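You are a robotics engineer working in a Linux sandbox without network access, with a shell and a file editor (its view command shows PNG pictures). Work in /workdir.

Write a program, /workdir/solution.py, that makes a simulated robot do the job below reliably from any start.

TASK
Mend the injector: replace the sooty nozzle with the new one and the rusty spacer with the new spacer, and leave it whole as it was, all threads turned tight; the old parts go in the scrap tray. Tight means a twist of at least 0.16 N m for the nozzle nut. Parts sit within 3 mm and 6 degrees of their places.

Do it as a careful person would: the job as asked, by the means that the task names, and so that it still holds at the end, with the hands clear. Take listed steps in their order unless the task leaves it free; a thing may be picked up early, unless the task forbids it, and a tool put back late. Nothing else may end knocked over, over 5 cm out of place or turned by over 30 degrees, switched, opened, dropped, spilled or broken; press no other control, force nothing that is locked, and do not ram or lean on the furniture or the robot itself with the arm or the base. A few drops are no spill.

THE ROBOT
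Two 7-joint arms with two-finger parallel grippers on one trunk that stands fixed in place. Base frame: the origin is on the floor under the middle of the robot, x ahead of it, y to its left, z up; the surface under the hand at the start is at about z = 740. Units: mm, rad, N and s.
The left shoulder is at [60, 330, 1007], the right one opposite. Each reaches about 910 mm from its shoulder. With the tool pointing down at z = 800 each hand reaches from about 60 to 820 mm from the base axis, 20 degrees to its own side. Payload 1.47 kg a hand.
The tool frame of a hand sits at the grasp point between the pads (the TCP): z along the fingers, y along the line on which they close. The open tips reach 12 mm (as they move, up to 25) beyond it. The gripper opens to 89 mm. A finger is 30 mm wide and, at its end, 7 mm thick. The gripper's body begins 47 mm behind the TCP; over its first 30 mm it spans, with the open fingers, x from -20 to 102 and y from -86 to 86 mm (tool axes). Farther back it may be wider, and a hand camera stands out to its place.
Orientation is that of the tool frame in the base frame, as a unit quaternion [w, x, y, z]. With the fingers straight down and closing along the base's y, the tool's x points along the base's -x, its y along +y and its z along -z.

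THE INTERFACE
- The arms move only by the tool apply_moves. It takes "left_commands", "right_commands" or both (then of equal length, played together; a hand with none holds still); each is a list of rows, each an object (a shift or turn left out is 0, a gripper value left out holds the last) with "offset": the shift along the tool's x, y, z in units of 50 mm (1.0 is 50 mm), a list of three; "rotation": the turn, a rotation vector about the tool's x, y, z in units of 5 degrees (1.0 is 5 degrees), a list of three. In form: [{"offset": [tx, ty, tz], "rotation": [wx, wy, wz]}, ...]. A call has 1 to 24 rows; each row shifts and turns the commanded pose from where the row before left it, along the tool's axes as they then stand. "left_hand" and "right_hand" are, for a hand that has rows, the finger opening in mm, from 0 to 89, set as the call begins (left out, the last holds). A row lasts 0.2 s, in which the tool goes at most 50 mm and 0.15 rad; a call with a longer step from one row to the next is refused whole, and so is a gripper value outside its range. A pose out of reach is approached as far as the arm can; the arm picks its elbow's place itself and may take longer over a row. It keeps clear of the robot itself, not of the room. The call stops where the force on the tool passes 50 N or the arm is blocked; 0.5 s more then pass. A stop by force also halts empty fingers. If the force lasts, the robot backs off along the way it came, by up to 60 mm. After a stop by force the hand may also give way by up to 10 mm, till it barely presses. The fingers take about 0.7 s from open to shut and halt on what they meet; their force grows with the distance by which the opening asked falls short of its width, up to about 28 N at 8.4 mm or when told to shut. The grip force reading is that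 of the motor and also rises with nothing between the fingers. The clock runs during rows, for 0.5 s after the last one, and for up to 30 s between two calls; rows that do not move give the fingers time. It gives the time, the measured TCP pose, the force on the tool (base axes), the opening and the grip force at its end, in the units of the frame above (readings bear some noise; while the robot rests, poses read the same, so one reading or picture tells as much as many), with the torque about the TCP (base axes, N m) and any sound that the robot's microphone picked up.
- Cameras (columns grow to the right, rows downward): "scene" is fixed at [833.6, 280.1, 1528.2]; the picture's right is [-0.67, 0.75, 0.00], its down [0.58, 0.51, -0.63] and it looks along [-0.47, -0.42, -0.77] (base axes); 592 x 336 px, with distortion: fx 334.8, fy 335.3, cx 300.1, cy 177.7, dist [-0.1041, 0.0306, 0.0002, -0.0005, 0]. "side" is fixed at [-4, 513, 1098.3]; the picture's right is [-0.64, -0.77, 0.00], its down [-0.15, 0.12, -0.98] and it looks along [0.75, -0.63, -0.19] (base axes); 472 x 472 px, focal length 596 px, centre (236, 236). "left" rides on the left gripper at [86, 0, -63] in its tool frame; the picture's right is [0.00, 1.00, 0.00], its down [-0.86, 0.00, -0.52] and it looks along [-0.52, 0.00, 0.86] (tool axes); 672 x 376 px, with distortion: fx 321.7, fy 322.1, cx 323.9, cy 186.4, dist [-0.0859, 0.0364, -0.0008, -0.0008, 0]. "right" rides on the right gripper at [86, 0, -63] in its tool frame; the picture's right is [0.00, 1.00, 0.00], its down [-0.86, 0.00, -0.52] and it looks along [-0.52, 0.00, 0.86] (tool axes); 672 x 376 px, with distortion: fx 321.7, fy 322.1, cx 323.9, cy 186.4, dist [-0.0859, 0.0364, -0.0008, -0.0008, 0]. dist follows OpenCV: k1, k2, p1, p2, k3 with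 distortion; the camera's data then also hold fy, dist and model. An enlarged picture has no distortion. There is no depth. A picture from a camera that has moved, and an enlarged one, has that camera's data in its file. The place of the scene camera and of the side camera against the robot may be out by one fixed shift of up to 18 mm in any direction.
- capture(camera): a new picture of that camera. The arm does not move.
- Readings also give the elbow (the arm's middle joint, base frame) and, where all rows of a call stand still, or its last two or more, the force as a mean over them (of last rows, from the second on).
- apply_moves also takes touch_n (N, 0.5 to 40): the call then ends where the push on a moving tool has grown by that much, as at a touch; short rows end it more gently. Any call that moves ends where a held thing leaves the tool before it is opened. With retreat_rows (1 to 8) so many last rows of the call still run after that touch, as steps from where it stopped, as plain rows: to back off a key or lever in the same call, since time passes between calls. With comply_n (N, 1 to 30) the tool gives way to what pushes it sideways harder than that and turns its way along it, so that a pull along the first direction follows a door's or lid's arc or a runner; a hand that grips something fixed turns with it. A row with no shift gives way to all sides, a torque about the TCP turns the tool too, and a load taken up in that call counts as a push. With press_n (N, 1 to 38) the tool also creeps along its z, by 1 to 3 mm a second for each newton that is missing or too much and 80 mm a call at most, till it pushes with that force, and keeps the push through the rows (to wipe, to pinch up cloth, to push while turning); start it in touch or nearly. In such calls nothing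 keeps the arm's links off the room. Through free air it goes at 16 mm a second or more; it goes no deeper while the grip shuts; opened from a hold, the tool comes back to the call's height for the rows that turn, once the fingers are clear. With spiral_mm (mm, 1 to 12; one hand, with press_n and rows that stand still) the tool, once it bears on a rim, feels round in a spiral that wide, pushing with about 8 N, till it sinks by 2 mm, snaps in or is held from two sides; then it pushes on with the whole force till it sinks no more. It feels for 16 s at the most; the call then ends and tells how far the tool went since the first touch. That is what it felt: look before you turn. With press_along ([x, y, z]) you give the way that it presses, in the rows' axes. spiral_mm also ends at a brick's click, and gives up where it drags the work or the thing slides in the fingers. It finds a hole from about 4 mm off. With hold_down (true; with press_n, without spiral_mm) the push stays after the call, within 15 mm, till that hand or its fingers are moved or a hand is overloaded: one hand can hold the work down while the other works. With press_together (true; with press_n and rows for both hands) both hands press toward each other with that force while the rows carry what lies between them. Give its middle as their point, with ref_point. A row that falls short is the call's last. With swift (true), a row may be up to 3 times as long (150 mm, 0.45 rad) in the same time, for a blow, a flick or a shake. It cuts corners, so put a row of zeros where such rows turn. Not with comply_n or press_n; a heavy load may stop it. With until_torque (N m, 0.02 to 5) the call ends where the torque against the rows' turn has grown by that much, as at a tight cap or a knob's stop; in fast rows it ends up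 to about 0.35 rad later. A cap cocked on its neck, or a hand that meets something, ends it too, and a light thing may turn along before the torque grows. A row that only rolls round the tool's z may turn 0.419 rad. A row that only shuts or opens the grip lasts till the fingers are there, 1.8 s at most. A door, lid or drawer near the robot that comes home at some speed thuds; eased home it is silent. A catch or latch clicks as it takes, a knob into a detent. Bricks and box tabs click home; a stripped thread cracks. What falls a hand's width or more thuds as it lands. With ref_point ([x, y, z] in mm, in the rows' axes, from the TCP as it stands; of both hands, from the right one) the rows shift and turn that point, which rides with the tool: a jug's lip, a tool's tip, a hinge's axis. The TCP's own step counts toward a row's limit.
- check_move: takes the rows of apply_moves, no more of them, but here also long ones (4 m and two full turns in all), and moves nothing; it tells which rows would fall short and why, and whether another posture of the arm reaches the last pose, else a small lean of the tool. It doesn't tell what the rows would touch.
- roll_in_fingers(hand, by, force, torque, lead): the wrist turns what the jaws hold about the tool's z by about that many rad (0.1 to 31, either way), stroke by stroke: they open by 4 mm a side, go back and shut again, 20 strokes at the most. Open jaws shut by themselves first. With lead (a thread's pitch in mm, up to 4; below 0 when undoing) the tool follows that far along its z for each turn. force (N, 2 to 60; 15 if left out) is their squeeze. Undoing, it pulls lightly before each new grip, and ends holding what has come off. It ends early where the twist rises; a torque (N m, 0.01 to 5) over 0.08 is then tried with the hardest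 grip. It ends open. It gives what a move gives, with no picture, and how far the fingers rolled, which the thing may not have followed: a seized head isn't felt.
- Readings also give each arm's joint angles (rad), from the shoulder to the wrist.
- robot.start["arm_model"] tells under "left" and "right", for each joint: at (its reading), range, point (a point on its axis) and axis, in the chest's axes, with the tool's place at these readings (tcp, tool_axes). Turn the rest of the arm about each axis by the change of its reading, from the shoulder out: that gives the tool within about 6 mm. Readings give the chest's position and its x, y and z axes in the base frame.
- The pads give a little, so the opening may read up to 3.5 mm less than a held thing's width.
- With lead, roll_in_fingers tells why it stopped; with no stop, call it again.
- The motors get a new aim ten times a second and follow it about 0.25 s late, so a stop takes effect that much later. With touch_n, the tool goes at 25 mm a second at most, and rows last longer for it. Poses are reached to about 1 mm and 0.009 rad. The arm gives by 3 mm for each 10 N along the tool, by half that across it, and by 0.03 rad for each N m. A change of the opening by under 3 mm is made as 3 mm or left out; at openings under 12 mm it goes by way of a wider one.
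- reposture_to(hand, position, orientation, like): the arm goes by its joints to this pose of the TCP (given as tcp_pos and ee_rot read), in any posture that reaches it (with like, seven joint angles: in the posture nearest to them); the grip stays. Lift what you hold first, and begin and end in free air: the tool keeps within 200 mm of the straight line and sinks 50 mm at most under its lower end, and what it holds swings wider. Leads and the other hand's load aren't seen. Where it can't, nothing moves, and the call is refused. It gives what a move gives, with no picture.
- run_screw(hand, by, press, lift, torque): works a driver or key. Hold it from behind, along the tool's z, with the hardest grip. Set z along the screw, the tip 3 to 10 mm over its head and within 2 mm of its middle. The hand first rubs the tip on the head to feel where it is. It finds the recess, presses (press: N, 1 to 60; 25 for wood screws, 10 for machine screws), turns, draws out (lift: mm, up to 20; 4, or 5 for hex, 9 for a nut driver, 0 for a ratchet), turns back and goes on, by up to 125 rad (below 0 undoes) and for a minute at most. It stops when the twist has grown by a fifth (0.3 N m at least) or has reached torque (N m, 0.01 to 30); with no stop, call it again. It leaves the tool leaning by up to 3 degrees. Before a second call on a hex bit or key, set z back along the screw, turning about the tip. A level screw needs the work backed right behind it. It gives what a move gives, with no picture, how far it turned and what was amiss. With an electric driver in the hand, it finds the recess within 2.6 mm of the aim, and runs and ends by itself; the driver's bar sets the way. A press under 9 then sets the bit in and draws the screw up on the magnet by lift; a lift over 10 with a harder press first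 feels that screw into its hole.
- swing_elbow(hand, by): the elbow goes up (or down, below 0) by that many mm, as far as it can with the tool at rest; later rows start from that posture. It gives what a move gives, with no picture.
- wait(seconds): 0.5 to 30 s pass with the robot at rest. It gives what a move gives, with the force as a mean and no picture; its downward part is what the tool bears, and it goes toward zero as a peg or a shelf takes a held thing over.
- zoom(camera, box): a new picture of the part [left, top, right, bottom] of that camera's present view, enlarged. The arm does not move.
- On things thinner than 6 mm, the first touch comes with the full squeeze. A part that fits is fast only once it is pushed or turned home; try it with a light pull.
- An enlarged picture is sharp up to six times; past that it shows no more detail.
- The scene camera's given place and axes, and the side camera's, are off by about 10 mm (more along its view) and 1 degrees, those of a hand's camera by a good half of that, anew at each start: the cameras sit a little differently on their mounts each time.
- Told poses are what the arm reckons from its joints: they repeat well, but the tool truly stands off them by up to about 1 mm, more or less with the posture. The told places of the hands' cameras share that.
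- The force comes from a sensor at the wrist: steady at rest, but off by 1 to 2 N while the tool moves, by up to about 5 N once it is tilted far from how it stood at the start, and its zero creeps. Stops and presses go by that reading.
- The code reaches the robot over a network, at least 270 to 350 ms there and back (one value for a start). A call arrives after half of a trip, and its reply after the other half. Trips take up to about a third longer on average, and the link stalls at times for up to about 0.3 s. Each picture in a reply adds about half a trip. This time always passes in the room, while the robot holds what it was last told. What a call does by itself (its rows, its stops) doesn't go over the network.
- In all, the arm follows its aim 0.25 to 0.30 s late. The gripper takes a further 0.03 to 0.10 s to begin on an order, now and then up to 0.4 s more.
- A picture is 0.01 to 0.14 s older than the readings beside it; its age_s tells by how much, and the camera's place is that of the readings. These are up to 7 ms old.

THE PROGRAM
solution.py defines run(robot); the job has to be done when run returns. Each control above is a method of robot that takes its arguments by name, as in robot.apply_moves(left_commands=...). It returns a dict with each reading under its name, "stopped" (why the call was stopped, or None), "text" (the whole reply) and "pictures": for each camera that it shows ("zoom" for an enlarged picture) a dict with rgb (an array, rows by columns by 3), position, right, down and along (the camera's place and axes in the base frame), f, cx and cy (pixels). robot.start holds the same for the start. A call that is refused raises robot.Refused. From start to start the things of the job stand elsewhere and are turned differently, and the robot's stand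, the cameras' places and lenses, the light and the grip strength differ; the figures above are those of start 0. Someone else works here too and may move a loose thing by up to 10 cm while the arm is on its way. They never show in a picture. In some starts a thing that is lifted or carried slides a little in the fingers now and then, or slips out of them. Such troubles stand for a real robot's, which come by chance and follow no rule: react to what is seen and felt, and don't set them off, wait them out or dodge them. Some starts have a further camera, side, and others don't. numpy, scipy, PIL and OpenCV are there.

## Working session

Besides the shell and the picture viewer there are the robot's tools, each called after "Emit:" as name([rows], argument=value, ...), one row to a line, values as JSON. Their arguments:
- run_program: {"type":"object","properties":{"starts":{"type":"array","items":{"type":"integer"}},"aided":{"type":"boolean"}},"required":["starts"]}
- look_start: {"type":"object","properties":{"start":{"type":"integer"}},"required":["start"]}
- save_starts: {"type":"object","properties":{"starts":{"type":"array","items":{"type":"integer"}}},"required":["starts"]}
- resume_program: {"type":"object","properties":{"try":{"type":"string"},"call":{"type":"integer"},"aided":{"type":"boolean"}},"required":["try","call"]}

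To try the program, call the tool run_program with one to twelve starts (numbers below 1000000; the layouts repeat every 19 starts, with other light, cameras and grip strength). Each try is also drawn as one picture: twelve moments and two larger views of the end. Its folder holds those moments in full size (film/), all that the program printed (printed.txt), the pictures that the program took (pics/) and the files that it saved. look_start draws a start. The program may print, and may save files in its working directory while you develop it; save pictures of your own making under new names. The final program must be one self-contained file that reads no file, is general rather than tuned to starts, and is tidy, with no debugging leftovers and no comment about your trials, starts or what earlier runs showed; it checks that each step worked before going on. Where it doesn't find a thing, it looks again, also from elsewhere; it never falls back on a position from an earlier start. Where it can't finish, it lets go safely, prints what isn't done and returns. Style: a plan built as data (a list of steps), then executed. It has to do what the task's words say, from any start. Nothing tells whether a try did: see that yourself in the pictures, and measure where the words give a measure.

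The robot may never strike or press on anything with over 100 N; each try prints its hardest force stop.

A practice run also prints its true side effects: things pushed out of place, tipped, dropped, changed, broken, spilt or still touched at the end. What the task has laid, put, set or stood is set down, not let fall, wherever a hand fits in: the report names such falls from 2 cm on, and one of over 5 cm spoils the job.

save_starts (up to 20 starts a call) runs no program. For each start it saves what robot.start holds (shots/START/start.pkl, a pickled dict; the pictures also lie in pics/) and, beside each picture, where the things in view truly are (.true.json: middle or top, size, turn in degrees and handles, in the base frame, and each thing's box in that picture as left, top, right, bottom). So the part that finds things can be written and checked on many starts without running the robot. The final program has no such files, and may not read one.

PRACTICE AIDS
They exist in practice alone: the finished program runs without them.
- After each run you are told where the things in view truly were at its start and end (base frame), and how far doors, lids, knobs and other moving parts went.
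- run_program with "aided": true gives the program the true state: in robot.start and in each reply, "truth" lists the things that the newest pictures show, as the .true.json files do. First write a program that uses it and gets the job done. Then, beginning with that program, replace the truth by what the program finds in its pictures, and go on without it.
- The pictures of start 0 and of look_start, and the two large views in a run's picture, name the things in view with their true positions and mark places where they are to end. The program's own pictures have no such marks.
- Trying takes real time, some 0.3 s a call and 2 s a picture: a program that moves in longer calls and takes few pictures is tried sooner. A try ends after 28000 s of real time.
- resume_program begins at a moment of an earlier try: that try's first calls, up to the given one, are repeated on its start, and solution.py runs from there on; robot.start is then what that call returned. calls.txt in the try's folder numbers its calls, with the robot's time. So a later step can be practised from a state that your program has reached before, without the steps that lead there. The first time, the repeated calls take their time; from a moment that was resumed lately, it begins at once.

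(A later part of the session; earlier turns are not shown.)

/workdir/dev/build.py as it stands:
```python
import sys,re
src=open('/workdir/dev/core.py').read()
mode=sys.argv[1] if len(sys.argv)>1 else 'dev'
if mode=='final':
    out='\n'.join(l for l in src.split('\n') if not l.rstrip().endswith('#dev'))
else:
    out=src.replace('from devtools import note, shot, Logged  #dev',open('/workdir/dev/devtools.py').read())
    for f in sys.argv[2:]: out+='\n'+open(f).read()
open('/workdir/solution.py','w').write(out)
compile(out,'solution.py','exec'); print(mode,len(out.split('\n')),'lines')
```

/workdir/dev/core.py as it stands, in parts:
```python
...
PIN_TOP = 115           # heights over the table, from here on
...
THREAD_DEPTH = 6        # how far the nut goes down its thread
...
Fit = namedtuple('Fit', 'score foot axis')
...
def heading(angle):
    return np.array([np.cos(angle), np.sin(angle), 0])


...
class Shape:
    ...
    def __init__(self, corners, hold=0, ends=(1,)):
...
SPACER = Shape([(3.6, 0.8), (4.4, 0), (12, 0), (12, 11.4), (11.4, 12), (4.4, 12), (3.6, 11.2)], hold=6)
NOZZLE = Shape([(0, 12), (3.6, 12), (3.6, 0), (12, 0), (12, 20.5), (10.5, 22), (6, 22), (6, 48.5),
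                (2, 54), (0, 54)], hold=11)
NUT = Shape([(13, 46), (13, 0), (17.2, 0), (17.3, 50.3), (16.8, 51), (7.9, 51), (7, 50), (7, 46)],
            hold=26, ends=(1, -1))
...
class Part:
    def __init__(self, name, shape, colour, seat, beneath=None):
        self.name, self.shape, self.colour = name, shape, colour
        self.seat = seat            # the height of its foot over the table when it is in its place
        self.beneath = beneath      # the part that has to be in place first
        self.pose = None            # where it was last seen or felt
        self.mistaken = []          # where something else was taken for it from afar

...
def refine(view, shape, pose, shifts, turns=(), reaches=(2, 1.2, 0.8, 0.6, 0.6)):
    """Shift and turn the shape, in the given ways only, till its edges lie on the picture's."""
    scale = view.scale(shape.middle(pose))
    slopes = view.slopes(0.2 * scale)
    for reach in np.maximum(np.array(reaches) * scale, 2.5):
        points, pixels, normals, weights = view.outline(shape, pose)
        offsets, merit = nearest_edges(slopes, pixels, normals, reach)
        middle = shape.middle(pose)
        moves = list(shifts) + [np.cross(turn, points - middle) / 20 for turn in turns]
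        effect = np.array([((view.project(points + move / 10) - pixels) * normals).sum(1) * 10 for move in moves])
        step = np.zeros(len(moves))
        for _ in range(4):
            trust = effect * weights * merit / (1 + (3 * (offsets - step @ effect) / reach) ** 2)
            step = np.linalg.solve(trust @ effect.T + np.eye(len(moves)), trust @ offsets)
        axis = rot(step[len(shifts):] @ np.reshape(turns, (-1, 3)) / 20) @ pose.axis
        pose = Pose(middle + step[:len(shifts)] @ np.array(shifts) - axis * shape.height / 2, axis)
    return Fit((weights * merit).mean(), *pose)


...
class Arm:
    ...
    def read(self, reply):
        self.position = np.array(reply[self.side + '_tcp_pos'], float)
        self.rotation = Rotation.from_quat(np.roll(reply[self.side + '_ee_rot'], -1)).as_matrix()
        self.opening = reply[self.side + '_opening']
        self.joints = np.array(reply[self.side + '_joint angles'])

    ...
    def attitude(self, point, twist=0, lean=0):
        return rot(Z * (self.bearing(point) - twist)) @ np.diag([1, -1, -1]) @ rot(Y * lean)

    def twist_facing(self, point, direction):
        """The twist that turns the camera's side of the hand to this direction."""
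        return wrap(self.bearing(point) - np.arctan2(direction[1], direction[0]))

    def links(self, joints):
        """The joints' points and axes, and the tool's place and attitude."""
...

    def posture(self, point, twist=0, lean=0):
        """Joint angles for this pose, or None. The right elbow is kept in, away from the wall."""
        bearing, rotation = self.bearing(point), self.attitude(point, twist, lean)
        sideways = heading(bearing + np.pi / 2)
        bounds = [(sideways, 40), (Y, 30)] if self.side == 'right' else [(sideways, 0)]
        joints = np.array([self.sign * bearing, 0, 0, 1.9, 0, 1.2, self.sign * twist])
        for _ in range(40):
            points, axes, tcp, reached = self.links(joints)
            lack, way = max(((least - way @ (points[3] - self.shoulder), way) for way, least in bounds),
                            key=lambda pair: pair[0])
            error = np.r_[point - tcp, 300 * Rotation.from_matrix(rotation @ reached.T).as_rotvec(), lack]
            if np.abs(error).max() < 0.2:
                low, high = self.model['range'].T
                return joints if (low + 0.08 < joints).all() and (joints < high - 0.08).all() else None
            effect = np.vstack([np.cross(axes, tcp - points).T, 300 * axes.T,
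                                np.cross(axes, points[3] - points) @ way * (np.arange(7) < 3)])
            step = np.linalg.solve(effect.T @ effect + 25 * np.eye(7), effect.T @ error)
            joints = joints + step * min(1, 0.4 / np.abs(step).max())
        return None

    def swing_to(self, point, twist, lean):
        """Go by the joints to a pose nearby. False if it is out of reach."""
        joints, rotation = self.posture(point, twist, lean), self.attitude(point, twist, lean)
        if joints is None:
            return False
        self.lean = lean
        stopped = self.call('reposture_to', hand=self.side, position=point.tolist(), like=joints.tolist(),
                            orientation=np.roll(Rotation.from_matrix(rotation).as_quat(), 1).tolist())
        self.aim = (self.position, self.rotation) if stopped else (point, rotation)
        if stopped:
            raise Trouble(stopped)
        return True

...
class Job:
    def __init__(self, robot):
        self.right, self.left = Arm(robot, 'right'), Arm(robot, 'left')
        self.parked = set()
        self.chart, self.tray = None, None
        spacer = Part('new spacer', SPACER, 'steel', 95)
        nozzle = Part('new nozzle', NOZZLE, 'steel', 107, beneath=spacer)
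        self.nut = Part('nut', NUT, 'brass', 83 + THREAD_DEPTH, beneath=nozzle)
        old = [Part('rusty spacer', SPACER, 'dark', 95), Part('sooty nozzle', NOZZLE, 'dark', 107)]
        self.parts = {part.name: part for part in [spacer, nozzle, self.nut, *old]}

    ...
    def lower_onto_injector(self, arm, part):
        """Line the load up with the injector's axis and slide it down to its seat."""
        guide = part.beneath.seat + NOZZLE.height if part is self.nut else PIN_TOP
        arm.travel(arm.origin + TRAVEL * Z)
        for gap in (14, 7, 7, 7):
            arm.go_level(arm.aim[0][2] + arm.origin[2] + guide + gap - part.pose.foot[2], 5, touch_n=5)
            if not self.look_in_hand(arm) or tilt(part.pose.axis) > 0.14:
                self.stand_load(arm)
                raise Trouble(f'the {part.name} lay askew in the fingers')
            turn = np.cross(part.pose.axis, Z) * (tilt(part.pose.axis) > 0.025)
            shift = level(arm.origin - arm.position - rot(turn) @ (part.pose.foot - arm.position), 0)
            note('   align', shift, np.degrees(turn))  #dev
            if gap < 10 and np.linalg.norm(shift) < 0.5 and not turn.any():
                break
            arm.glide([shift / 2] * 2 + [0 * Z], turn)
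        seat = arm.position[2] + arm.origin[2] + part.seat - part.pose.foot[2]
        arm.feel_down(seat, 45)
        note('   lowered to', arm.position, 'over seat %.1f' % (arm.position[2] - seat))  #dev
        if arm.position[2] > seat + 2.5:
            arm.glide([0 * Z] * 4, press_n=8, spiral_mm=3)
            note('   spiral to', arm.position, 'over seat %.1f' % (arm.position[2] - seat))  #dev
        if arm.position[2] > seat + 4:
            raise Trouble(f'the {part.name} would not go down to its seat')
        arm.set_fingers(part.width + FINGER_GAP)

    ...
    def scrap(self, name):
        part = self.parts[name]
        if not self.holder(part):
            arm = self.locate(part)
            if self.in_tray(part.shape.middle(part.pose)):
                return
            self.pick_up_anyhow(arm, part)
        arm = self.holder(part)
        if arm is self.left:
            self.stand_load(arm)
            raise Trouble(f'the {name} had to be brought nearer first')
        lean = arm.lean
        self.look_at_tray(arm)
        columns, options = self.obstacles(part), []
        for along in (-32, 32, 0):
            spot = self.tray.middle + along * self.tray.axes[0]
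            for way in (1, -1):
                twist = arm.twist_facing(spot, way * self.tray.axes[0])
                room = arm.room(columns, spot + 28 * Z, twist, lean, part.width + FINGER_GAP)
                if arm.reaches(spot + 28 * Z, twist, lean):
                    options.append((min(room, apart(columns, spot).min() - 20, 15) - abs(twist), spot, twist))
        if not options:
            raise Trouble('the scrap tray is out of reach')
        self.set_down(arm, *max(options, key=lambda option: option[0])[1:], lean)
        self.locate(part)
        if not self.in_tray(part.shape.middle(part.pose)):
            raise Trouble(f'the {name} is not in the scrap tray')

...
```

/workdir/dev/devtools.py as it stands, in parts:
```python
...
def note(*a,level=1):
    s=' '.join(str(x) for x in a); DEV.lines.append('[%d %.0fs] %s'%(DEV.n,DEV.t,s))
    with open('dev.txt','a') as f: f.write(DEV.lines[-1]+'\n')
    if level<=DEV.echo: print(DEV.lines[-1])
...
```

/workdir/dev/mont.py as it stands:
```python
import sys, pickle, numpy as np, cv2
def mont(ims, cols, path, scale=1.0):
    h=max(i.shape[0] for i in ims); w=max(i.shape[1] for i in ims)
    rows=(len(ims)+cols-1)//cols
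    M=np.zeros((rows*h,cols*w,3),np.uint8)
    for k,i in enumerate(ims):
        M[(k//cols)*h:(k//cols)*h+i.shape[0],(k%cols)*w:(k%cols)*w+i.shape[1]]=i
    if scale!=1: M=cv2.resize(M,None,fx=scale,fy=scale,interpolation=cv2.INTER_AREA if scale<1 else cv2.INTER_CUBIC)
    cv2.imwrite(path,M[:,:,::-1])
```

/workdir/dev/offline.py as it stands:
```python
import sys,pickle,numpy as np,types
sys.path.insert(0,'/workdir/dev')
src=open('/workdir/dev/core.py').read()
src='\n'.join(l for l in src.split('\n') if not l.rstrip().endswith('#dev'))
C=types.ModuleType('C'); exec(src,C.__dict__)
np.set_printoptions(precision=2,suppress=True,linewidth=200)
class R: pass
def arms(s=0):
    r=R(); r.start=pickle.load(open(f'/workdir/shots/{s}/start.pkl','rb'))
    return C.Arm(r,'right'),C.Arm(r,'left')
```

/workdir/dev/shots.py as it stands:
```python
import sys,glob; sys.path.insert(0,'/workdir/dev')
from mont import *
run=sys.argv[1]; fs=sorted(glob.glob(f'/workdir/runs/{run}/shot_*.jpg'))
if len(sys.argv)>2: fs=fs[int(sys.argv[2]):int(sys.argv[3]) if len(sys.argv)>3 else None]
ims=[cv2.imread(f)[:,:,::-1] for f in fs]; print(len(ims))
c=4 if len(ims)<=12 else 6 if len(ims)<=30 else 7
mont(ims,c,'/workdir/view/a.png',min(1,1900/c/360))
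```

```bash
cd /workdir && cat > dev/ed.py <<'EOF'
p='/workdir/dev/core.py'; s=open(p).read()
def rep(a,b,n=1):
    global s
    assert s.count(a)==n,(s.count(a),a)
    s=s.replace(a,b)
def between(a,b,new):
    global s
    assert s.count(a)==1,(s.count(a),a)
    i=s.index(a); j=s.index(b,i+1); s=s[:i]+new+s[j:]
def save(): open(p,'w').write(s)
EOF
python - <<'EOF'
import sys; sys.path.insert(0,'dev')
from ed import *
between("    def posture(self, point","    def swing_to(",'''    def solve(self, joints, point, rotation):
        """Joint angles for this pose with the first joint left as it is, or None."""
        for _ in range(30):
            points, axes, tcp, reached = self.links(joints)
            error = np.r_[point - tcp, 300 * Rotation.from_matrix(rotation @ reached.T).as_rotvec()]
            if np.abs(error).max() < 0.2:
                low, high = self.model['range'].T
                return joints if (low + 0.08 < joints).all() and (joints < high - 0.08).all() else None
            effect = np.vstack([np.cross(axes, tcp - points).T, 300 * axes.T])[:, 1:]
            step = np.linalg.solve(effect.T @ effect + 25 * np.eye(6), effect.T @ error)
            joints = joints + np.r_[0, step] * min(1, 0.4 / np.abs(step).max())
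        return None

    def posture(self, point, twist=0, lean=0):
        """Joint angles for this pose, or None. The right elbow is kept away from the wall beside it."""
        bearing, rotation = self.bearing(point), self.attitude(point, twist, lean)
        joints = self.solve(np.array([self.sign * bearing, 0, 0, 1.9, 0, 1.2, self.sign * twist]), point, rotation)
        if joints is not None and self.side == 'right' and joints[1] < 0 < bearing:
            joints = self.solve(joints + [-bearing, 0, bearing, 0, 0, 0, 0], point, rotation)
        return joints

''')
rep('''    return Fit((weights * merit).mean(), *pose)
''','''    across = (normals @ np.array([heading(angle)[:2] for angle in np.arange(8) * np.pi / 8]).T) ** 4
    weakest = ((weights * merit) @ across / (weights @ across)).min()
    note('        score mean %.2f weakest %.2f' % ((weights * merit).mean(), weakest), level=4) if 0 else 0  #dev
    return Fit(np.sqrt((weights * merit).mean() * weakest), *pose)
''')
rep('''    """Shift and turn the shape, in the given ways only, till its edges lie on the picture's."""''',
'''    """Shift and turn the shape, in the given ways only, till its edges lie on the picture's.

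    The score, from 0 to 1, is high only where edges of every direction are matched.
    """''')
rep("for along in (-32, 32, 0):","for along in (-32, 32):")
rep('''    def __init__(self, name, shape, colour, seat, beneath=None):''','''    def __init__(self, name, shape, colour, seat, guide=PIN_TOP):''')
rep("        self.beneath = beneath      # the part that has to be in place first\n","        self.guide = guide          # the height of the tip over which it is slid on\n")
between("        spacer = Part('new spacer'","\n    # ----",'''        self.nut = Part('nut', NUT, 'brass', 83 + THREAD_DEPTH, guide=107 + NOZZLE.height)
        parts = [self.nut, Part('new spacer', SPACER, 'steel', 95), Part('new nozzle', NOZZLE, 'steel', 107),
                 Part('rusty spacer', SPACER, 'dark', 95), Part('sooty nozzle', NOZZLE, 'dark', 107)]
        self.parts = {part.name: part for part in parts}
''')
rep("        guide = part.beneath.seat + NOZZLE.height if part is self.nut else PIN_TOP\n","")
rep("arm.origin[2] + guide + gap","arm.origin[2] + part.guide + gap")
save()
EOF
cat > dev/t.py <<'EOF'
from offline import *
a,l=arms(0)
for o in ([475,-30],[375,-30],[575,-30],[375,-130],[575,-130]):
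  o=np.array(o+[740.])
  print(o)
  for name,d,lean in [('tray',[30,-220,220],0),('tray low',[30,-220,30],0),('inj',[0,0,220],0),('inj hi',[0,0,285],0),('near',[-110,-90,220],0),('near low',[-110,-90,30],0),('nl',[-110,200,220],0),('nl low',[-110,200,30],0),('park',[440-o[0],-270,390],0)]+[('sv',[x-41,y,302],.543) for x,y in ((45, -150), (45, 150), (130, 0), (-30, 0), (20, 300), (110, -260))]:
    p=o+d; j=a.posture(p,a.twist_facing(p,C.X),lean)
    print('  ',name,p,j,None if j is None else a.links(j)[0][3])
EOF
python dev/t.py; python dev/build.py dev
```

```text
[475. -30. 740.]
   tray [ 505. -250.  960.] [ 0.   -0.05  0.17  2.12  0.01  1.07  0.17] [  97.2  -320.76 1302.01]
   tray low [ 505. -250.  770.] [ 0.18  0.29 -0.    2.31 -0.    0.53  0.18] [ 192.95 -306.03 1272.04]
   inj [475. -30. 960.] [ 0.63  0.15 -0.    1.88 -0.    1.11  0.63] [ 136.74 -274.4  1289.  ]
   inj hi [ 475.  -30. 1025.] [ 0.63  0.11 -0.    1.74 -0.    1.29  0.63] [ 129.3  -279.77 1291.92]
   near [ 365. -120.  960.] [ 0.   -0.38  0.55  2.39  0.22  1.1   0.41] [  -8.51 -302.48 1295.23]
   near low [ 365. -120.  770.] [ 0.6   0.09 -0.    2.61 -0.    0.44  0.6 ] [ 124.77 -285.29 1293.9 ]
   nl [365. 170. 960.] [ 1.02  0.4  -0.    1.54 -0.    1.21  1.02] [ 144.36 -191.53 1256.49]
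   nl low [365. 170. 770.] [ 1.02  0.64 -0.    1.74  0.    0.76  1.02] [ 172.93 -144.72 1210.66]
   park [ 440. -300. 1130.] [ 0.   -0.31  0.06  1.88  0.02  1.56  0.06] [  21.8  -326.59 1302.03]
   sv [ 479. -180. 1042.] [ 0.   -0.5   0.38  2.47 -0.03  0.63  0.4 ] [ -37.29 -310.55 1287.52]
   sv [ 479.  120. 1042.] [ 0.82  0.22  0.15  1.69 -0.58  0.98  1.23] [ 133.15 -239.68 1280.88]
   sv [ 564.  -30. 1042.] [ 0.54  0.06  0.09  1.93 -0.46  0.75  0.9 ] [ 116.49 -290.93 1296.46]
   sv [ 404.  -30. 1042.] [ 0.   -0.49  0.77  2.33 -0.05  0.77  0.8 ] [ -45.18 -293.43 1282.94]
   sv [ 454.  270. 1042.] [ 0.99  0.75  0.3   0.9  -0.72  1.34  1.3 ] [ 176.8  -123.71 1186.92]
   sv [ 544. -290. 1042.] [ 0.   -0.34  0.09  2.38 -0.03  0.56  0.12] [  12.56 -325.19 1300.67]
[375. -30. 740.]
   tray [ 405. -250.  960.] [ 0.   -0.39  0.21  2.44  0.09  1.09  0.15] [  -4.38 -319.09 1297.27]
   tray low [ 405. -250.  770.] [ 0.23  0.05 -0.    2.67 -0.    0.42  0.23] [ 124.81 -314.88 1296.94]
   inj [375. -30. 960.] [ 0.   -0.14  0.73  2.18  0.11  1.07  0.67] [  57.06 -294.81 1302.41]
   inj hi [ 375.  -30. 1025.] [ 0.   -0.19  0.7   2.03  0.13  1.26  0.65] [  42.61 -296.02 1302.06]
   near [ 265. -120.  960.] [ 0.   -0.8   0.66  2.58  0.48  1.27  0.35] [-121.19 -297.62 1240.87]
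   near low [ 265. -120.  770.] [ 0.   -0.18  0.88  2.87  0.35  0.41  0.55] [  39.87 -289.29 1301.04]
   nl [265. 170. 960.] [ 1.18  0.24 -0.    1.76 -0.    1.14  1.18] [ 105.7  -218.29 1278.96]
   nl low [265. 170. 770.] [ 1.18  0.51 -0.    1.95 -0.    0.67  1.18] [ 132.05 -154.08 1235.94]
   park [ 440. -300. 1130.] [ 0.   -0.31  0.06  1.88  0.02  1.56  0.06] [  21.8  -326.59 1302.03]
   sv [ 379. -180. 1042.] [ 0.   -0.93  0.48  2.67  0.24  0.82  0.29] [-146.21 -305.49 1220.22]
   sv [ 379.  120. 1042.] [ 0.95  0.06  0.18  1.88 -0.59  1.03  1.39] [  91.75 -269.14 1296.48]
   sv [ 464.  -30. 1042.] [ 0.   -0.27  0.7   2.21 -0.26  0.74  0.88] [  20.9  -295.96 1299.98]
   sv [ 304.  -30. 1042.] [ 0.   -0.92  0.88  2.45  0.36  0.97  0.64] [-153.76 -289.36 1210.1 ]
   sv [ 354.  270. 1042.] [ 1.11  0.56  0.26  1.19 -0.69  1.32  1.47] [ 135.29 -145.68 1228.17]
   sv [ 444. -290. 1042.] [ 0.   -0.72  0.12  2.65  0.03  0.67  0.09] [ -95.23 -323.75 1260.81]
[575. -30. 740.]
   tray [ 605. -250.  960.] [ 0.15  0.28 -0.    1.71 -0.    1.15  0.15] [ 188.8  -311.01 1274.48]
   tray low [ 605. -250.  770.] [ 0.15  0.54 -0.    1.9  -0.    0.69  0.15] [ 254.24 -301.42 1230.51]
   inj [575. -30. 960.] [ 0.53  0.44 -0.    1.48 -0.    1.22  0.53] [ 208.25 -243.54 1250.02]
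   inj hi [ 575.  -30. 1025.] [ 0.53  0.43 -0.    1.31 -0.    1.41  0.53] [ 206.44 -244.59 1251.49]
   near [ 465. -120.  960.] [ 0.   -0.04  0.47  2.1   0.02  1.08  0.46] [  95.06 -306.   1301.45]
   near low [ 465. -120.  770.] [ 0.48  0.3  -0.    2.3  -0.    0.54  0.48] [ 182.26 -266.51 1270.68]
   nl [465. 170. 960.] [ 0.89  0.64 -0.    1.17 -0.    1.33  0.89] [ 195.98 -161.99 1211.52]
   nl low [465. 170. 770.] [ 0.89  0.82 -0.    1.42  0.    0.9   0.89] [ 217.59 -135.32 1167.72]
   park [ 440. -300. 1130.] [ 0.   -0.31  0.06  1.88  0.02  1.56  0.06] [  21.8  -326.59 1302.03]
   sv [ 579. -180. 1042.] [ 0.   -0.14  0.31  2.18 -0.22  0.59  0.47] [  67.84 -313.83 1303.96]
   sv [ 579.  120. 1042.] [ 0.71  0.45  0.14  1.38 -0.55  0.99  1.06] [ 187.49 -209.3  1247.22]
   sv [ 664.  -30. 1042.] [ 0.46  0.34  0.08  1.57 -0.41  0.79  0.76] [ 189.72 -260.84 1265.65]
   sv [ 504.  -30. 1042.] [ 0.   -0.13  0.67  2.11 -0.38  0.74  0.91] [  62.92 -297.3  1302.69]
   sv [ 554.  270. 1042.] None None
   sv [ 644. -290. 1042.] [ 0.07  0.    0.01  2.04 -0.07  0.56  0.13] [ 112.44 -325.87 1299.8 ]
[ 375. -130.  740.]
   tray [ 405. -350.  960.] [-0.06 -0.41 -0.    2.47 -0.    1.09 -0.06] [  -9.78 -325.84 1296.2 ]
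   tray low [ 405. -350.  770.] [-0.06  0.03 -0.    2.7  -0.    0.42 -0.06] [ 119.83 -333.4  1298.38]
   inj [ 375. -130.  960.] [ 0.   -0.37  0.52  2.38  0.2   1.09  0.39] [  -2.11 -303.93 1296.81]
   inj hi [ 375. -130. 1025.] [ 0.   -0.41  0.48  2.22  0.19  1.29  0.39] [ -13.42 -305.71 1294.31]
   near [ 265. -220.  960.] [ 0.   -0.96  0.39  2.74  0.33  1.34  0.15] [-152.23 -309.87 1214.71]
   near low [ 265. -220.  770.] None None
   nl [265.  70. 960.] [ 0.   -0.12  1.06  2.13  0.12  1.08  1.  ] [  49.83 -283.98 1300.77]
   nl low [265.  70. 770.] [ 1.1   0.29 -0.    2.32 -0.    0.53  1.1 ] [ 120.76 -211.26 1272.96]
   park [ 440. -400. 1130.] [-0.18 -0.29  0.    1.87 -0.    1.56 -0.18] [  27.82 -323.98 1302.7 ]
   sv [ 379. -280. 1042.] [ 0.   -1.02  0.18  2.78  0.11  0.84  0.08] [-162.61 -320.64 1204.35]
   sv [ 379.   20. 1042.] [ 0.   -0.42  0.89  2.24 -0.13  0.83  0.97] [ -28.83 -289.07 1288.02]
   sv [ 464. -130. 1042.] [ 0.   -0.49  0.5   2.43 -0.04  0.67  0.53] [ -36.13 -304.66 1287.45]
   sv [ 304. -130. 1042.] [ 0.   -1.21  0.68  2.67  0.46  1.06  0.33] [-199.16 -296.74 1149.68]
   sv [ 354.  170. 1042.] [ 1.04  0.18  0.19  1.72 -0.61  1.12  1.46] [ 103.93 -235.1  1285.54]
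   sv [ 444. -390. 1042.] [-0.16 -0.71 -0.04  2.64  0.12  0.68 -0.26] [ -88.52 -308.56 1263.98]
[ 575. -130.  740.]
   tray [ 605. -350.  960.] [-0.04  0.26  0.    1.74 -0.    1.15 -0.04] [ 185.15 -334.52 1276.83]
   tray low [ 605. -350.  770.] [-0.04  0.53 -0.    1.93 -0.    0.68 -0.04] [ 252.92 -337.03 1233.33]
   inj [ 575. -130.  960.] [ 0.37  0.28 -0.    1.7  -0.    1.16  0.37] [ 182.7  -282.25 1273.77]
   inj hi [ 575. -130. 1025.] [ 0.37  0.26 -0.    1.55 -0.    1.33  0.37] [ 176.77 -284.55 1276.81]
   near [ 465. -220.  960.] [ 0.   -0.16  0.25  2.23  0.05  1.07  0.23] [  63.22 -316.75 1304.19]
   near low [ 465. -220.  770.] [ 0.26  0.21 -0.    2.44 -0.    0.49  0.26] [ 169.58 -300.15 1281.95]
   nl [465.  70. 960.] [ 0.78  0.34 -0.    1.62 -0.    1.18  0.78] [ 164.61 -226.54 1265.6 ]
   nl low [465.  70. 770.] [ 0.78  0.59 -0.    1.82 -0.    0.73  0.78] [ 207.42 -184.29 1220.47]
   park [ 440. -400. 1130.] [-0.18 -0.29  0.    1.87 -0.    1.56 -0.18] [  27.82 -323.98 1302.7 ]
   sv [ 579. -280. 1042.] [ 0.   -0.21  0.1   2.26 -0.07  0.55  0.15] [  49.35 -324.41 1304.26]
   sv [ 579.   20. 1042.] [ 0.59  0.2   0.1   1.75 -0.49  0.82  0.96] [ 147.53 -264.46 1283.68]
   sv [ 664. -130. 1042.] [ 0.32  0.19  0.05  1.79 -0.31  0.67  0.56] [ 159.4  -294.38 1285.12]
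   sv [ 504. -130. 1042.] [ 0.   -0.34  0.46  2.33 -0.15  0.64  0.58] [   7.5  -306.46 1298.91]
   sv [ 554.  170. 1042.] [ 0.79  0.55  0.18  1.23 -0.59  1.09  1.13] [ 192.28 -182.73 1229.15]
   sv [ 644. -390. 1042.] [-0.1   0.01 -0.01  2.03  0.11  0.57 -0.19] [ 114.18 -336.17 1299.44]
dev 1291 lines
```

Emit:
run_program(starts=[0], aided=true)

```text
start 0: the program ran to its end; ended at 950 s after 533 calls; force stops 0; side effects: none; picture: runs/012_start0/film.png
truly, at the start (base frame, mm): new spacer middle [579.0, -68.0, 746.0], turned 162.0 degrees; new nozzle middle [449.0, 122.0, 767.0], turned -9.0 degrees; nozzle nut middle [475.0, -30.0, 849.0], turned -90.0 degrees; sooty nozzle middle [475.0, -30.0, 874.0], turned -90.0 degrees; scrap tray top [505.0, -250.0, 744.0], turned -90.0 degrees; scrap tray middle [505.0, -250.0, 755.0], turned -90.0 degrees
truly, at the end (base frame, mm): new spacer middle [579.0, -68.0, 746.0], turned 162.0 degrees; new nozzle middle [449.0, 122.0, 767.0], turned -9.0 degrees; nozzle nut middle [364.0, -117.0, 765.0], turned -101.0 degrees; sooty nozzle middle [537.0, -249.0, 771.0], turned -127.0 degrees; rusty spacer middle [474.0, -248.0, 750.0], turned -130.0 degrees; scrap tray top [505.0, -250.0, 744.0], turned -90.0 degrees; scrap tray middle [505.0, -250.0, 755.0], turned -90.0 degrees; exhaust rocker middle [399.0, 396.0, 747.0], turned 2.0 degrees; exhaust rocker middle [401.0, 325.0, 747.0], turned -6.0 degrees; spacer spring middle [380.0, 465.0, 750.0], turned -90.0 degrees; end collar middle [380.0, 540.0, 744.0], turned -90.0 degrees; shaft pedestal middle [511.0, 331.0, 749.0], turned -96.0 degrees; exhaust rocker middle [514.0, 416.0, 747.0], turned 7.0 degrees
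scrap: the rusty spacer was not found
scrap: the rusty spacer was not found
scrap: the rusty spacer was not found
scrap: the rusty spacer was not found
scrap: the rusty spacer was not found
scrap: the rusty spacer was not found
Not done: the rusty spacer scrapped; the new spacer fitted; the new nozzle fitted; the nut put on; the nut tightened; the scrap tray checked
```

```bash
cd /workdir && sed -n '/STEP the tray/,$p' runs/012_start0/dev.txt | grep -v "  [lr] repos" | cut -c1-200 | head -150; python dev/shots.py 012_start0 13 49
```

```text
[55 97s] STEP the tray and the new parts found
[56 98s]          r apply {'right_hand': 0} [474.7, -28.1, 960.4] F [0.5, 0.3, 0.2] o 0.0 elb -274.0 []
[59 102s]     tray [ 506.79 -247.2   744.2 ] (149.64816284179688, 121.04552459716797) 0.5278899669647217
[60 102s]     fit new spacer 0.69 [581.15 -65.97 746.2 ] [0. 0. 1.] TRUE [579.0, -68.0, 746.0] 0
[60 102s]     fit new nozzle 0.24 [580.59 -68.36 767.2 ] [0. 0. 1.] TRUE [449.0, 122.0, 767.0] 0
[60 102s]       colour brass 0.00 steel 0.77 dark 0.03 dim -0.60 [ 0.52 -0.17 -0.27]
[61 102s]     fit new spacer 0.55 [449.59 133.74 752.2 ] [0.97 0.25 0.  ] TRUE [579.0, -68.0, 746.0] 0
[61 102s]     fit new nozzle 0.73 [452.03 123.85 767.2 ] [0. 0. 1.] TRUE [449.0, 122.0, 767.0] 0
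[61 102s]       colour brass 0.00 steel 0.28 dark 0.01 dim 0.37 [-0.44  0.   -0.02]
[61 102s]       colour brass 0.00 steel 0.35 dark 0.00 dim 0.14 [-0.44  0.01 -0.01]
[62 102s]     fit new spacer 0.38 [447.74 140.77 752.2 ] [-0.97 -0.25  0.  ] TRUE [579.0, -68.0, 746.0] 0
[62 102s]     fit new nozzle 0.24 [448.59 137.92 752.2 ] [-0.25  0.97  0.  ] TRUE [449.0, 122.0, 767.0] 0
[65 109s] STEP the nut taken off
[69 117s]          l apply {'left_hand': 60} [299.9, 359.9, 1130.1] F [0.2, -0.4, -0.1] o 59.9 elb 311.1 []
[73 122s]     fit on injector: nut 0.51 [475.77 -28.86 848.32] [-0.  0.  1.] TRUE [475.0, -30.0, 849.0] 0
[73 122s]       colour brass 0.78 steel 0.00 dark 0.53 dim 0.15 [-0.87  0.1   0.48]
[75 126s]          l apply {'left_hand': np.float64(48.6)} [475.7, -28.2, 959.5] F [-0.4, -0.6, 0.2] o 48.9 elb 247.1 []
[76 131s]          l apply {'touch_n': 4} [475.8, -28.9, 863.5] F [-0.2, -0.2, 0.3] o 48.9 elb 228.9 []
[77 206s]          l roll_ {'by': -31, 'lead': -1.5, 'force': 40} [475.1, -29.4, 868.7] F [-0.1, -0.4, -0.1] o 52.4 elb 205.1 ['fingers rolled: -15.9', 'strokes: 7']
[78 267s]          l roll_ {'by': -31, 'lead': -1.5, 'force': 40} [475.5, -30.3, 875.0] F [-0.6, -0.4, -2.0] o 33.5 elb 219.9 ['fingers rolled: -12.217', 'strokes: 5', 'stopped: it has come off its th
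[79 269s]          l apply {'touch_n': 10} [475.4, -30.1, 896.5] F [-0.1, -0.2, -2.0] o 33.5 elb 225.0 []
[80 271s]          l apply {} [475.5, -29.9, 917.9] F [-0.3, -0.3, -2.1] o 33.5 elb 230.0 []
[81 272s]          l apply {} [475.6, -29.9, 960.5] F [-0.4, -0.1, -2.2] o 33.5 elb 236.9 []
[82 272s]     fit in hand 0.54 [475.98 -29.88 943.09] [ 0.01 -0.02  1.  ] 
[82 272s]    in hand: moved [-0.79 -0.49 -3.59] axis [-0.02 -0.   -1.  ] score 0.54
[82 272s]    spot [ 363.14 -116.27  740.2 ] 0 -0.0
[84 283s]          l apply {'touch_n': 4} [363.7, -116.3, 841.5] F [-0.3, -0.3, -1.8] o 33.5 elb 201.9 []
[85 285s]          l apply {'touch_n': 4} [363.6, -116.0, 797.6] F [0.3, -0.4, -1.9] o 33.5 elb 186.9 []
[86 289s]          l apply {'touch_n': 3} [363.6, -116.0, 781.4] F [-0.3, -0.5, -1.6] o 33.5 elb 180.9 ["stopped in row 14 (left hand): the force on the tool changed by as much as was asked; the comma
[86 289s]    set down nut expected [ 363.57 -116.18  783.44] got [ 363.6 -116.   781.4] True
[87 290s]          l apply {'left_hand': np.float64(48.6)} [363.4, -115.9, 781.3] F [-0.1, -0.5, -0.2] o 48.3 elb 180.9 []
[88 292s]          l apply {} [363.4, -116.0, 801.3] F [-0.2, -0.4, -0.3] o 48.3 elb 189.0 []
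[89 294s]          l apply {} [363.6, -115.8, 959.7] F [-0.4, -0.4, -0.3] o 48.3 elb 234.0 []
[94 302s]          r apply {'right_hand': 60} [440.1, -297.7, 1130.2] F [0.8, 0.3, 0.4] o 59.9 elb -327.1 []
[97 305s]     fit nut 0.74 [ 366.02 -115.51  768.1 ] [-0.  0.  1.] TRUE [364.0, -117.0, 765.0] 0
[97 305s]       colour brass 0.92 steel 0.00 dark 0.14 dim 0.06 [-0.67  0.12  0.62]
[97 305s] STEP the sooty nozzle scrapped
[98 306s]          r apply {'right_hand': 60} [363.5, -116.0, 960.3] F [0.4, 0.4, 0.0] o 59.9 elb -305.3 []
[100 309s]     fit on injector: sooty nozzle 0.57 [475.69 -27.91 875.39] [0.01 0.01 1.  ] TRUE [475.0, -30.0, 874.0] 0
[100 309s]       colour brass 0.00 steel 0.00 dark 0.97 dim 1.02 [-1.33 -0.1  -0.19]
[102 313s]          r apply {'right_hand': np.float64(38.0)} [475.6, -28.0, 960.4] F [0.6, 0.4, 0.3] o 38.1 elb -273.8 []
[103 317s]          r apply {'touch_n': 4} [475.3, -27.8, 883.1] F [0.1, 0.2, 0.4] o 38.1 elb -260.1 []
[104 318s]          r apply {'touch_n': 3} [475.7, -27.6, 875.0] F [0.1, 0.2, 0.4] o 38.1 elb -257.9 []
[105 320s]          r apply {'right_hand': 0} [476.0, -27.8, 875.3] F [0.8, -0.6, 0.5] o 23.5 elb -257.9 []
[106 322s]          r apply {} [475.0, -27.7, 895.2] F [0.7, 0.1, -0.7] o 23.5 elb -263.1 []
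[107 323s]          r apply {} [475.3, -28.3, 959.8] F [0.7, 0.5, -1.3] o 23.5 elb -273.9 []
[110 327s]     tray [ 506.33 -248.24  744.2 ] (120.55086517333984, 148.1868133544922) 89.56676483154297
[112 335s]          r apply {'touch_n': 4} [538.7, -248.8, 840.7] F [0.7, 0.3, -0.9] o 23.5 elb -300.0 []
[113 338s]          r apply {'touch_n': 4} [538.7, -248.9, 785.4] F [0.5, 0.5, -0.7] o 23.5 elb -291.0 []
[114 341s]          r apply {'touch_n': 3} [538.7, -248.1, 772.5] F [0.8, 0.2, 0.0] o 23.5 elb -289.0 ["stopped in row 12 (right hand): the force on the tool changed by as much as was asked; the comma
[114 341s]    set down sooty nozzle expected [ 538.65 -248.57  771.21] got [ 538.7 -248.1  772.5] True
[115 342s]          r apply {'right_hand': np.float64(38.0)} [538.7, -248.1, 772.5] F [0.5, 0.2, 0.3] o 38.1 elb -289.0 []
[116 344s]          r apply {} [539.2, -248.8, 792.6] F [0.6, 0.2, 0.0] o 38.3 elb -292.9 []
[117 347s]          r apply {} [539.0, -249.1, 959.2] F [0.9, 0.2, 0.3] o 38.3 elb -316.1 []
[118 349s]          r apply {'right_hand': 60} [539.0, -249.1, 959.2] F [0.9, 0.0, 0.4] o 59.9 elb -316.1 []
[120 350s]     fit rusty spacer 0.41 [ 536.19 -247.79  750.2 ] [0. 0. 1.] TRUE [475.0, -30.0, 841.0] 0
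[120 350s]     fit sooty nozzle 0.61 [ 538.47 -247.53  771.2 ] [0. 0. 1.] TRUE [537.0, -249.0, 771.0] 0
[120 350s]       colour brass 0.00 steel 0.00 dark 0.98 dim 0.63 [-1.45 -0.07 -0.22]
[120 350s] STEP the rusty spacer scrapped
[121 352s]          r apply {'right_hand': 60} [538.3, -248.5, 960.1] F [0.4, 0.3, 0.2] o 60.5 elb -315.8 []
[124 355s]     fit on injector: rusty spacer 0.66 [474.98 -28.6  839.96] [0.01 0.   1.  ] TRUE [475.0, -30.0, 841.0] 0
[124 355s]       colour brass 0.00 steel 0.06 dark 0.91 dim 0.65 [-0.98  0.23 -0.01]
[126 359s]          r apply {'right_hand': np.float64(38.0)} [474.7, -28.7, 960.1] F [0.8, 0.3, 0.5] o 38.3 elb -277.0 []
[127 364s]          r apply {'touch_n': 4} [474.5, -28.5, 868.6] F [0.7, 0.6, 0.4] o 38.1 elb -255.9 []
[128 365s]          r apply {'touch_n': 3} [474.8, -28.5, 860.8] F [0.7, 0.5, 0.5] o 38.1 elb -254.2 []
[129 367s]          r apply {'right_hand': 0} [475.0, -28.8, 861.0] F [0.9, -0.6, 0.8] o 23.5 elb -254.2 []
[130 368s]          r apply {} [474.5, -28.6, 880.9] F [0.5, 0.5, 0.0] o 23.5 elb -258.8 []
[131 370s]          r apply {} [474.9, -28.9, 960.0] F [0.7, 0.2, -0.2] o 23.5 elb -274.1 []
[134 373s]     tray [ 506.62 -248.15  744.2 ] (120.47175598144531, 147.88771057128906) 89.70512390136719
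[136 382s]          r apply {'touch_n': 4} [474.7, -248.0, 840.6] F [0.7, 0.2, 0.2] o 23.5 elb -320.0 []
[137 385s]          r apply {'touch_n': 4} [475.0, -248.3, 785.3] F [1.0, 0.6, 0.0] o 23.5 elb -319.0 []
[138 388s]          r apply {'touch_n': 3} [475.0, -247.9, 769.9] F [0.8, 0.6, 0.0] o 23.5 elb -319.0 ["stopped in row 14 (right hand): the force on the tool changed by as much as was asked; the comma
[138 388s]    set down rusty spacer expected [ 474.5  -248.1   771.33] got [ 475.  -247.9  769.9] True
[139 390s]          r apply {'right_hand': np.float64(38.0)} [475.1, -247.9, 769.9] F [0.9, 0.6, 0.3] o 37.5 elb -319.0 []
[140 391s]          r apply {} [474.4, -247.8, 790.2] F [0.6, 0.2, 0.0] o 37.5 elb -318.8 []
[141 394s]          r apply {} [474.5, -248.5, 960.2] F [1.0, 0.1, 0.1] o 37.5 elb -321.0 []
[142 395s]          r apply {'right_hand': 60} [474.6, -248.6, 960.1] F [0.8, 0.0, 0.0] o 59.7 elb -321.0 []
[144 396s]     fit rusty spacer 0.62 [ 475.68 -247.17  750.2 ] [0. 0. 1.] TRUE [474.0, -248.0, 750.0] 0
[144 396s]     fit sooty nozzle 0.23 [ 478.04 -247.06  771.2 ] [0. 0. 1.] TRUE [537.0, -249.0, 771.0] 0
[144 396s]       colour brass 0.00 steel 0.00 dark 0.29 dim 0.26 [-0.73  0.24 -0.02]
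[145 399s]          r apply {'right_hand': 0} [475.4, -248.0, 960.0] F [0.5, 0.5, 0.4] o 0.0 elb -321.0 []
[147 400s]     tray [ 507.11 -246.65  744.2 ] (119.77906799316406, 149.8885955810547) 89.86225891113281
[151 405s]     fit rusty spacer 0.36 [601.07 344.87 752.2 ] [0.14 0.99 0.  ] TRUE [474.0, -248.0, 750.0] 0
[151 405s]     fit sooty nozzle 0.26 [604.64 356.02 752.2 ] [0.24 0.97 0.  ] TRUE [537.0, -249.0, 771.0] 0
[152 405s]     fit rusty spacer 0.48 [511.74 418.28 746.2 ] [0. 0. 1.] TRUE [474.0, -248.0, 750.0] 0
[152 405s]     fit sooty nozzle 0.29 [512.62 412.88 767.2 ] [0. 0. 1.] TRUE [537.0, -249.0, 771.0] 0
[152 405s]       colour brass 0.12 steel 0.00 dark 0.53 dim 0.24 [-1.01  0.7   0.05]
[153 405s]     fit rusty spacer 0.65 [ 475.   -242.28  750.2 ] [0. 0. 1.] TRUE [474.0, -248.0, 750.0] 0
[153 405s]     fit sooty nozzle 0.24 [ 475.46 -248.24  756.2 ] [-0.03 -1.    0.  ] TRUE [537.0, -249.0, 771.0] 0
[153 405s]       colour brass 0.00 steel 0.00 dark 0.43 dim -0.17 [-0.65  0.26 -0.01]
[154 405s]     fit rusty spacer 0.50 [397.09 398.06 746.2 ] [0. 0. 1.] TRUE [474.0, -248.0, 750.0] 0
[154 405s]     fit sooty nozzle 0.32 [399.79 393.2  767.2 ] [0. 0. 1.] TRUE [537.0, -249.0, 771.0] 0
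[154 405s]       colour brass 0.12 steel 0.00 dark 0.53 dim 0.13 [-0.97  0.71  0.03]
[155 405s]     fit rusty spacer 0.45 [399.1  327.82 746.2 ] [0. 0. 1.] TRUE [474.0, -248.0, 750.0] 0
[155 405s]     fit sooty nozzle 0.32 [401.72 324.48 767.2 ] [0. 0. 1.] TRUE [537.0, -249.0, 771.0] 0
[156 405s]     fit rusty spacer 0.36 [ 359.21 -103.96  752.2 ] [-0.72  0.7   0.  ] TRUE [474.0, -248.0, 750.0] 0
[156 405s]     fit sooty nozzle 0.31 [ 360.97 -120.54  752.2 ] [-0.52 -0.86  0.  ] TRUE [537.0, -249.0, 771.0] 0
[160 414s]     fit rusty spacer 0.31 [601.25 340.77 752.2 ] [-0.24  0.97  0.  ] TRUE [474.0, -248.0, 750.0] 0
[160 414s]     fit sooty nozzle 0.26 [607.32 352.33 752.2 ] [0.25 0.97 0.  ] TRUE [537.0, -249.0, 771.0] 0
[161 414s]     fit rusty spacer 0.40 [ 534.45 -259.78  756.2 ] [ 0.96 -0.28  0.  ] TRUE [474.0, -248.0, 750.0] 0
[161 414s]     fit sooty nozzle 0.63 [ 538.67 -244.69  771.2 ] [0. 0. 1.] TRUE [537.0, -249.0, 771.0] 0
[161 414s]       colour brass 0.00 steel 0.13 dark 0.99 dim 0.44 [-1.42 -0.05 -0.23]
[162 414s]     fit rusty spacer 0.23 [396.26 387.86 752.2 ] [-0.89 -0.46  0.  ] TRUE [474.0, -248.0, 750.0] 0
[162 414s]     fit sooty nozzle 0.22 [392.87 354.16 752.2 ] [-0.24  0.97  0.  ] TRUE [537.0, -249.0, 771.0] 0
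[163 414s]     fit rusty spacer 0.50 [400.23 327.38 746.2 ] [0. 0. 1.] TRUE [474.0, -248.0, 750.0] 0
[163 414s]     fit sooty nozzle 0.29 [403.82 322.48 752.2 ] [ 0.52 -0.85  0.  ] TRUE [537.0, -249.0, 771.0] 0
[163 414s]       colour brass 0.11 steel 0.00 dark 0.60 dim 0.18 [-1.19  0.76  0.03]
[167 422s]     fit rusty spacer 0.39 [ 544.25 -261.36  756.2 ] [-0.9  -0.43  0.  ] TRUE [474.0, -248.0, 750.0] 0
[167 422s]     fit sooty nozzle 0.67 [ 537.54 -246.02  771.2 ] [0. 0. 1.] TRUE [537.0, -249.0, 771.0] 0
[167 422s]       colour brass 0.00 steel 0.33 dark 0.94 dim 0.41 [-1.27 -0.06 -0.24]
[168 422s]     fit rusty spacer 0.69 [ 475.11 -245.09  750.2 ] [0. 0. 1.] TRUE [474.0, -248.0, 750.0] 0
[168 422s]     fit sooty nozzle 0.21 [ 474.36 -240.4   771.2 ] [0. 0. 1.] TRUE [537.0, -249.0, 771.0] 0
[168 422s]       colour brass 0.00 steel 0.00 dark 0.31 dim -0.09 [-0.49  0.25 -0.01]
[169 422s]     fit rusty spacer 0.49 [399.31 327.3  746.2 ] [0. 0. 1.] TRUE [474.0, -248.0, 750.0] 0
[169 422s]     fit sooty nozzle 0.30 [400.72 320.64 767.2 ] [0. 0. 1.] TRUE [537.0, -249.0, 771.0] 0
[169 422s]       colour brass 0.11 steel 0.00 dark 0.61 dim 0.17 [-1.26  0.76  0.04]
[170 422s]     fit rusty spacer 0.14 [398.78 390.87 752.2 ] [ 0.2  -0.98  0.  ] TRUE [474.0, -248.0, 750.0] 0
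[170 422s]     fit sooty nozzle 0.24 [393.48 353.23 752.2 ] [-0.25  0.97  0.  ] TRUE [537.0, -249.0, 771.0] 0
[171 422s]     fit rusty spacer 0.24 [ 351.52 -111.15  752.2 ] [-0.66  0.75  0.  ] TRUE [474.0, -248.0, 750.0] 0
[171 422s]     fit sooty nozzle 0.19 [ 346.37 -115.89  752.2 ] [ 0.69 -0.72  0.  ] TRUE [537.0, -249.0, 771.0] 0
[175 430s]     fit rusty spacer 0.42 [396.99 397.36 746.2 ] [0. 0. 1.] TRUE [474.0, -248.0, 750.0] 0
[175 430s]     fit sooty nozzle 0.37 [398.05 395.72 767.2 ] [0. 0. 1.] TRUE [537.0, -249.0, 771.0] 0
[176 430s]     fit rusty spacer 0.43 [396.75 397.41 746.2 ] [0. 0. 1.] TRUE [474.0, -248.0, 750.0] 0
[176 430s]     fit sooty nozzle 0.34 [398.63 395.88 767.2 ] [0. 0. 1.] TRUE [537.0, -249.0, 771.0] 0
[177 430s]     fit rusty spacer 0.32 [ 355.81 -107.83  752.2 ] [-0.87  0.49  0.  ] TRUE [474.0, -248.0, 750.0] 0
[177 430s]     fit sooty nozzle 0.24 [ 351.13 -126.1   752.2 ] [-0.96  0.28  0.  ] TRUE [537.0, -249.0, 771.0] 0
[183 441s]     fit rusty spacer 0.13 [ 789.37 -176.89  752.2 ] [-0.3   0.95  0.  ] TRUE [474.0, -248.0, 750.0] 0
[183 441s]     fit sooty nozzle 0.22 [ 753.47 -162.13  752.2 ] [-0.48  0.87  0.  ] TRUE [537.0, -249.0, 771.0] 0
[184 441s]     fit rusty spacer 0.25 [496.13 -73.25 752.2 ] [0.97 0.26 0.  ] TRUE [474.0, -248.0, 750.0] 0
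[184 441s]     fit sooty nozzle 0.27 [490.76 -74.87 752.2 ] [-1.    0.04  0.  ] TRUE [537.0, -249.0, 771.0] 0
[185 441s]     fit rusty spacer 0.30 [ 372.06 -103.37  752.2 ] [0.69 0.73 0.  ] TRUE [474.0, -248.0, 750.0] 0
[185 441s]     fit sooty nozzle 0.36 [ 361.04 -108.84  752.2 ] [-0.72  0.69  0.  ] TRUE [537.0, -249.0, 771.0] 0
[186 446s]          r apply {'right_hand': 60} [544.3, -287.7, 1041.7] F [0.6, 0.6, 0.4] o 59.9 elb -323.9 []
[189 451s]     fit on injector: rusty spacer 0.28 [478.34 -26.28 830.79] [-0.12 -0.1   0.99] TRUE [474.0, -248.0, 750.0] 0
[191 454s]     fit on injector: rusty spacer 0.24 [475.98 -29.89 828.91] [ 0.02 -0.02  1.  ] TRUE [474.0, -248.0, 750.0] 0
[193 460s]     fit on injector: rusty spacer 0.22 [473.98 -27.4  828.05] [ 0.02 -0.03  1.  ] TRUE [474.0, -248.0, 750.0] 0
[195 464s]     fit rusty spacer 0.40 [504.77  20.31 752.03] [0.02 1.   0.05] TRUE [474.0, -248.0, 750.0] 0
[195 464s]     fit sooty nozzle 0.30 [489.55   0.42 752.2 ] [ 0.03 -1.    0.  ] TRUE [537.0, -249.0, 771.0] 0
[197 467s]     fit rusty spacer 0.43 [504.91 -79.91 752.2 ] [ 0.01 -1.    0.  ] TRUE [474.0, -248.0, 750.0] 0
[197 467s]     fit sooty nozzle 0.34 [505.96 -58.92 754.41] [ 0.03  1.   -0.01] TRUE [537.0, -249.0, 771.0] 0
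[199 470s]     fit rusty spacer 0.49 [441.76 -15.89 752.2 ] [ 1.   -0.01  0.  ] TRUE [474.0, -248.0, 750.0] 0
[199 470s]     fit sooty nozzle 0.36 [465.25 -55.02 752.2 ] [1.   0.01 0.  ] TRUE [537.0, -249.0, 771.0] 0
[199 470s]       colour brass 0.00 steel 0.26 dark 0.34 dim 0.10 [-0.65  0.7  -0.19]
[201 476s]     fit rusty spacer 0.53 [440.95 -39.85 752.2 ] [ 1.   -0.03  0.  ] TRUE [474.0, -248.0, 750.0] 0
[201 476s]     fit sooty nozzle 0.31 [462.22   3.95 752.2 ] [ 1. -0.  0.] TRUE [537.0, -249.0, 771.0] 0
[201 476s]       colour brass 0.00 steel 0.02 dark 0.82 dim 0.16 [-1.1   0.71 -0.15]
[203 480s]     fit rusty spacer 0.46 [457.68 -30.58 752.2 ] [ 0.05 -1.    0.  ] TRUE [474.0, -248.0, 750.0] 0
[203 480s]     fit sooty nozzle 0.30 [460.38 -13.86 752.2 ] [-0.  1.  0.] TRUE [537.0, -249.0, 771.0] 0
[203 480s]       colour brass 0.00 steel 0.22 dark 0.55 dim -0.38 [-0.96  0.4  -0.13]
[204 484s]          r wait {'seconds': 2} [430.1, -28.0, 960.2] F [0.3, 0.3, 0.2] o 59.9 elb -292.0 []
36
```

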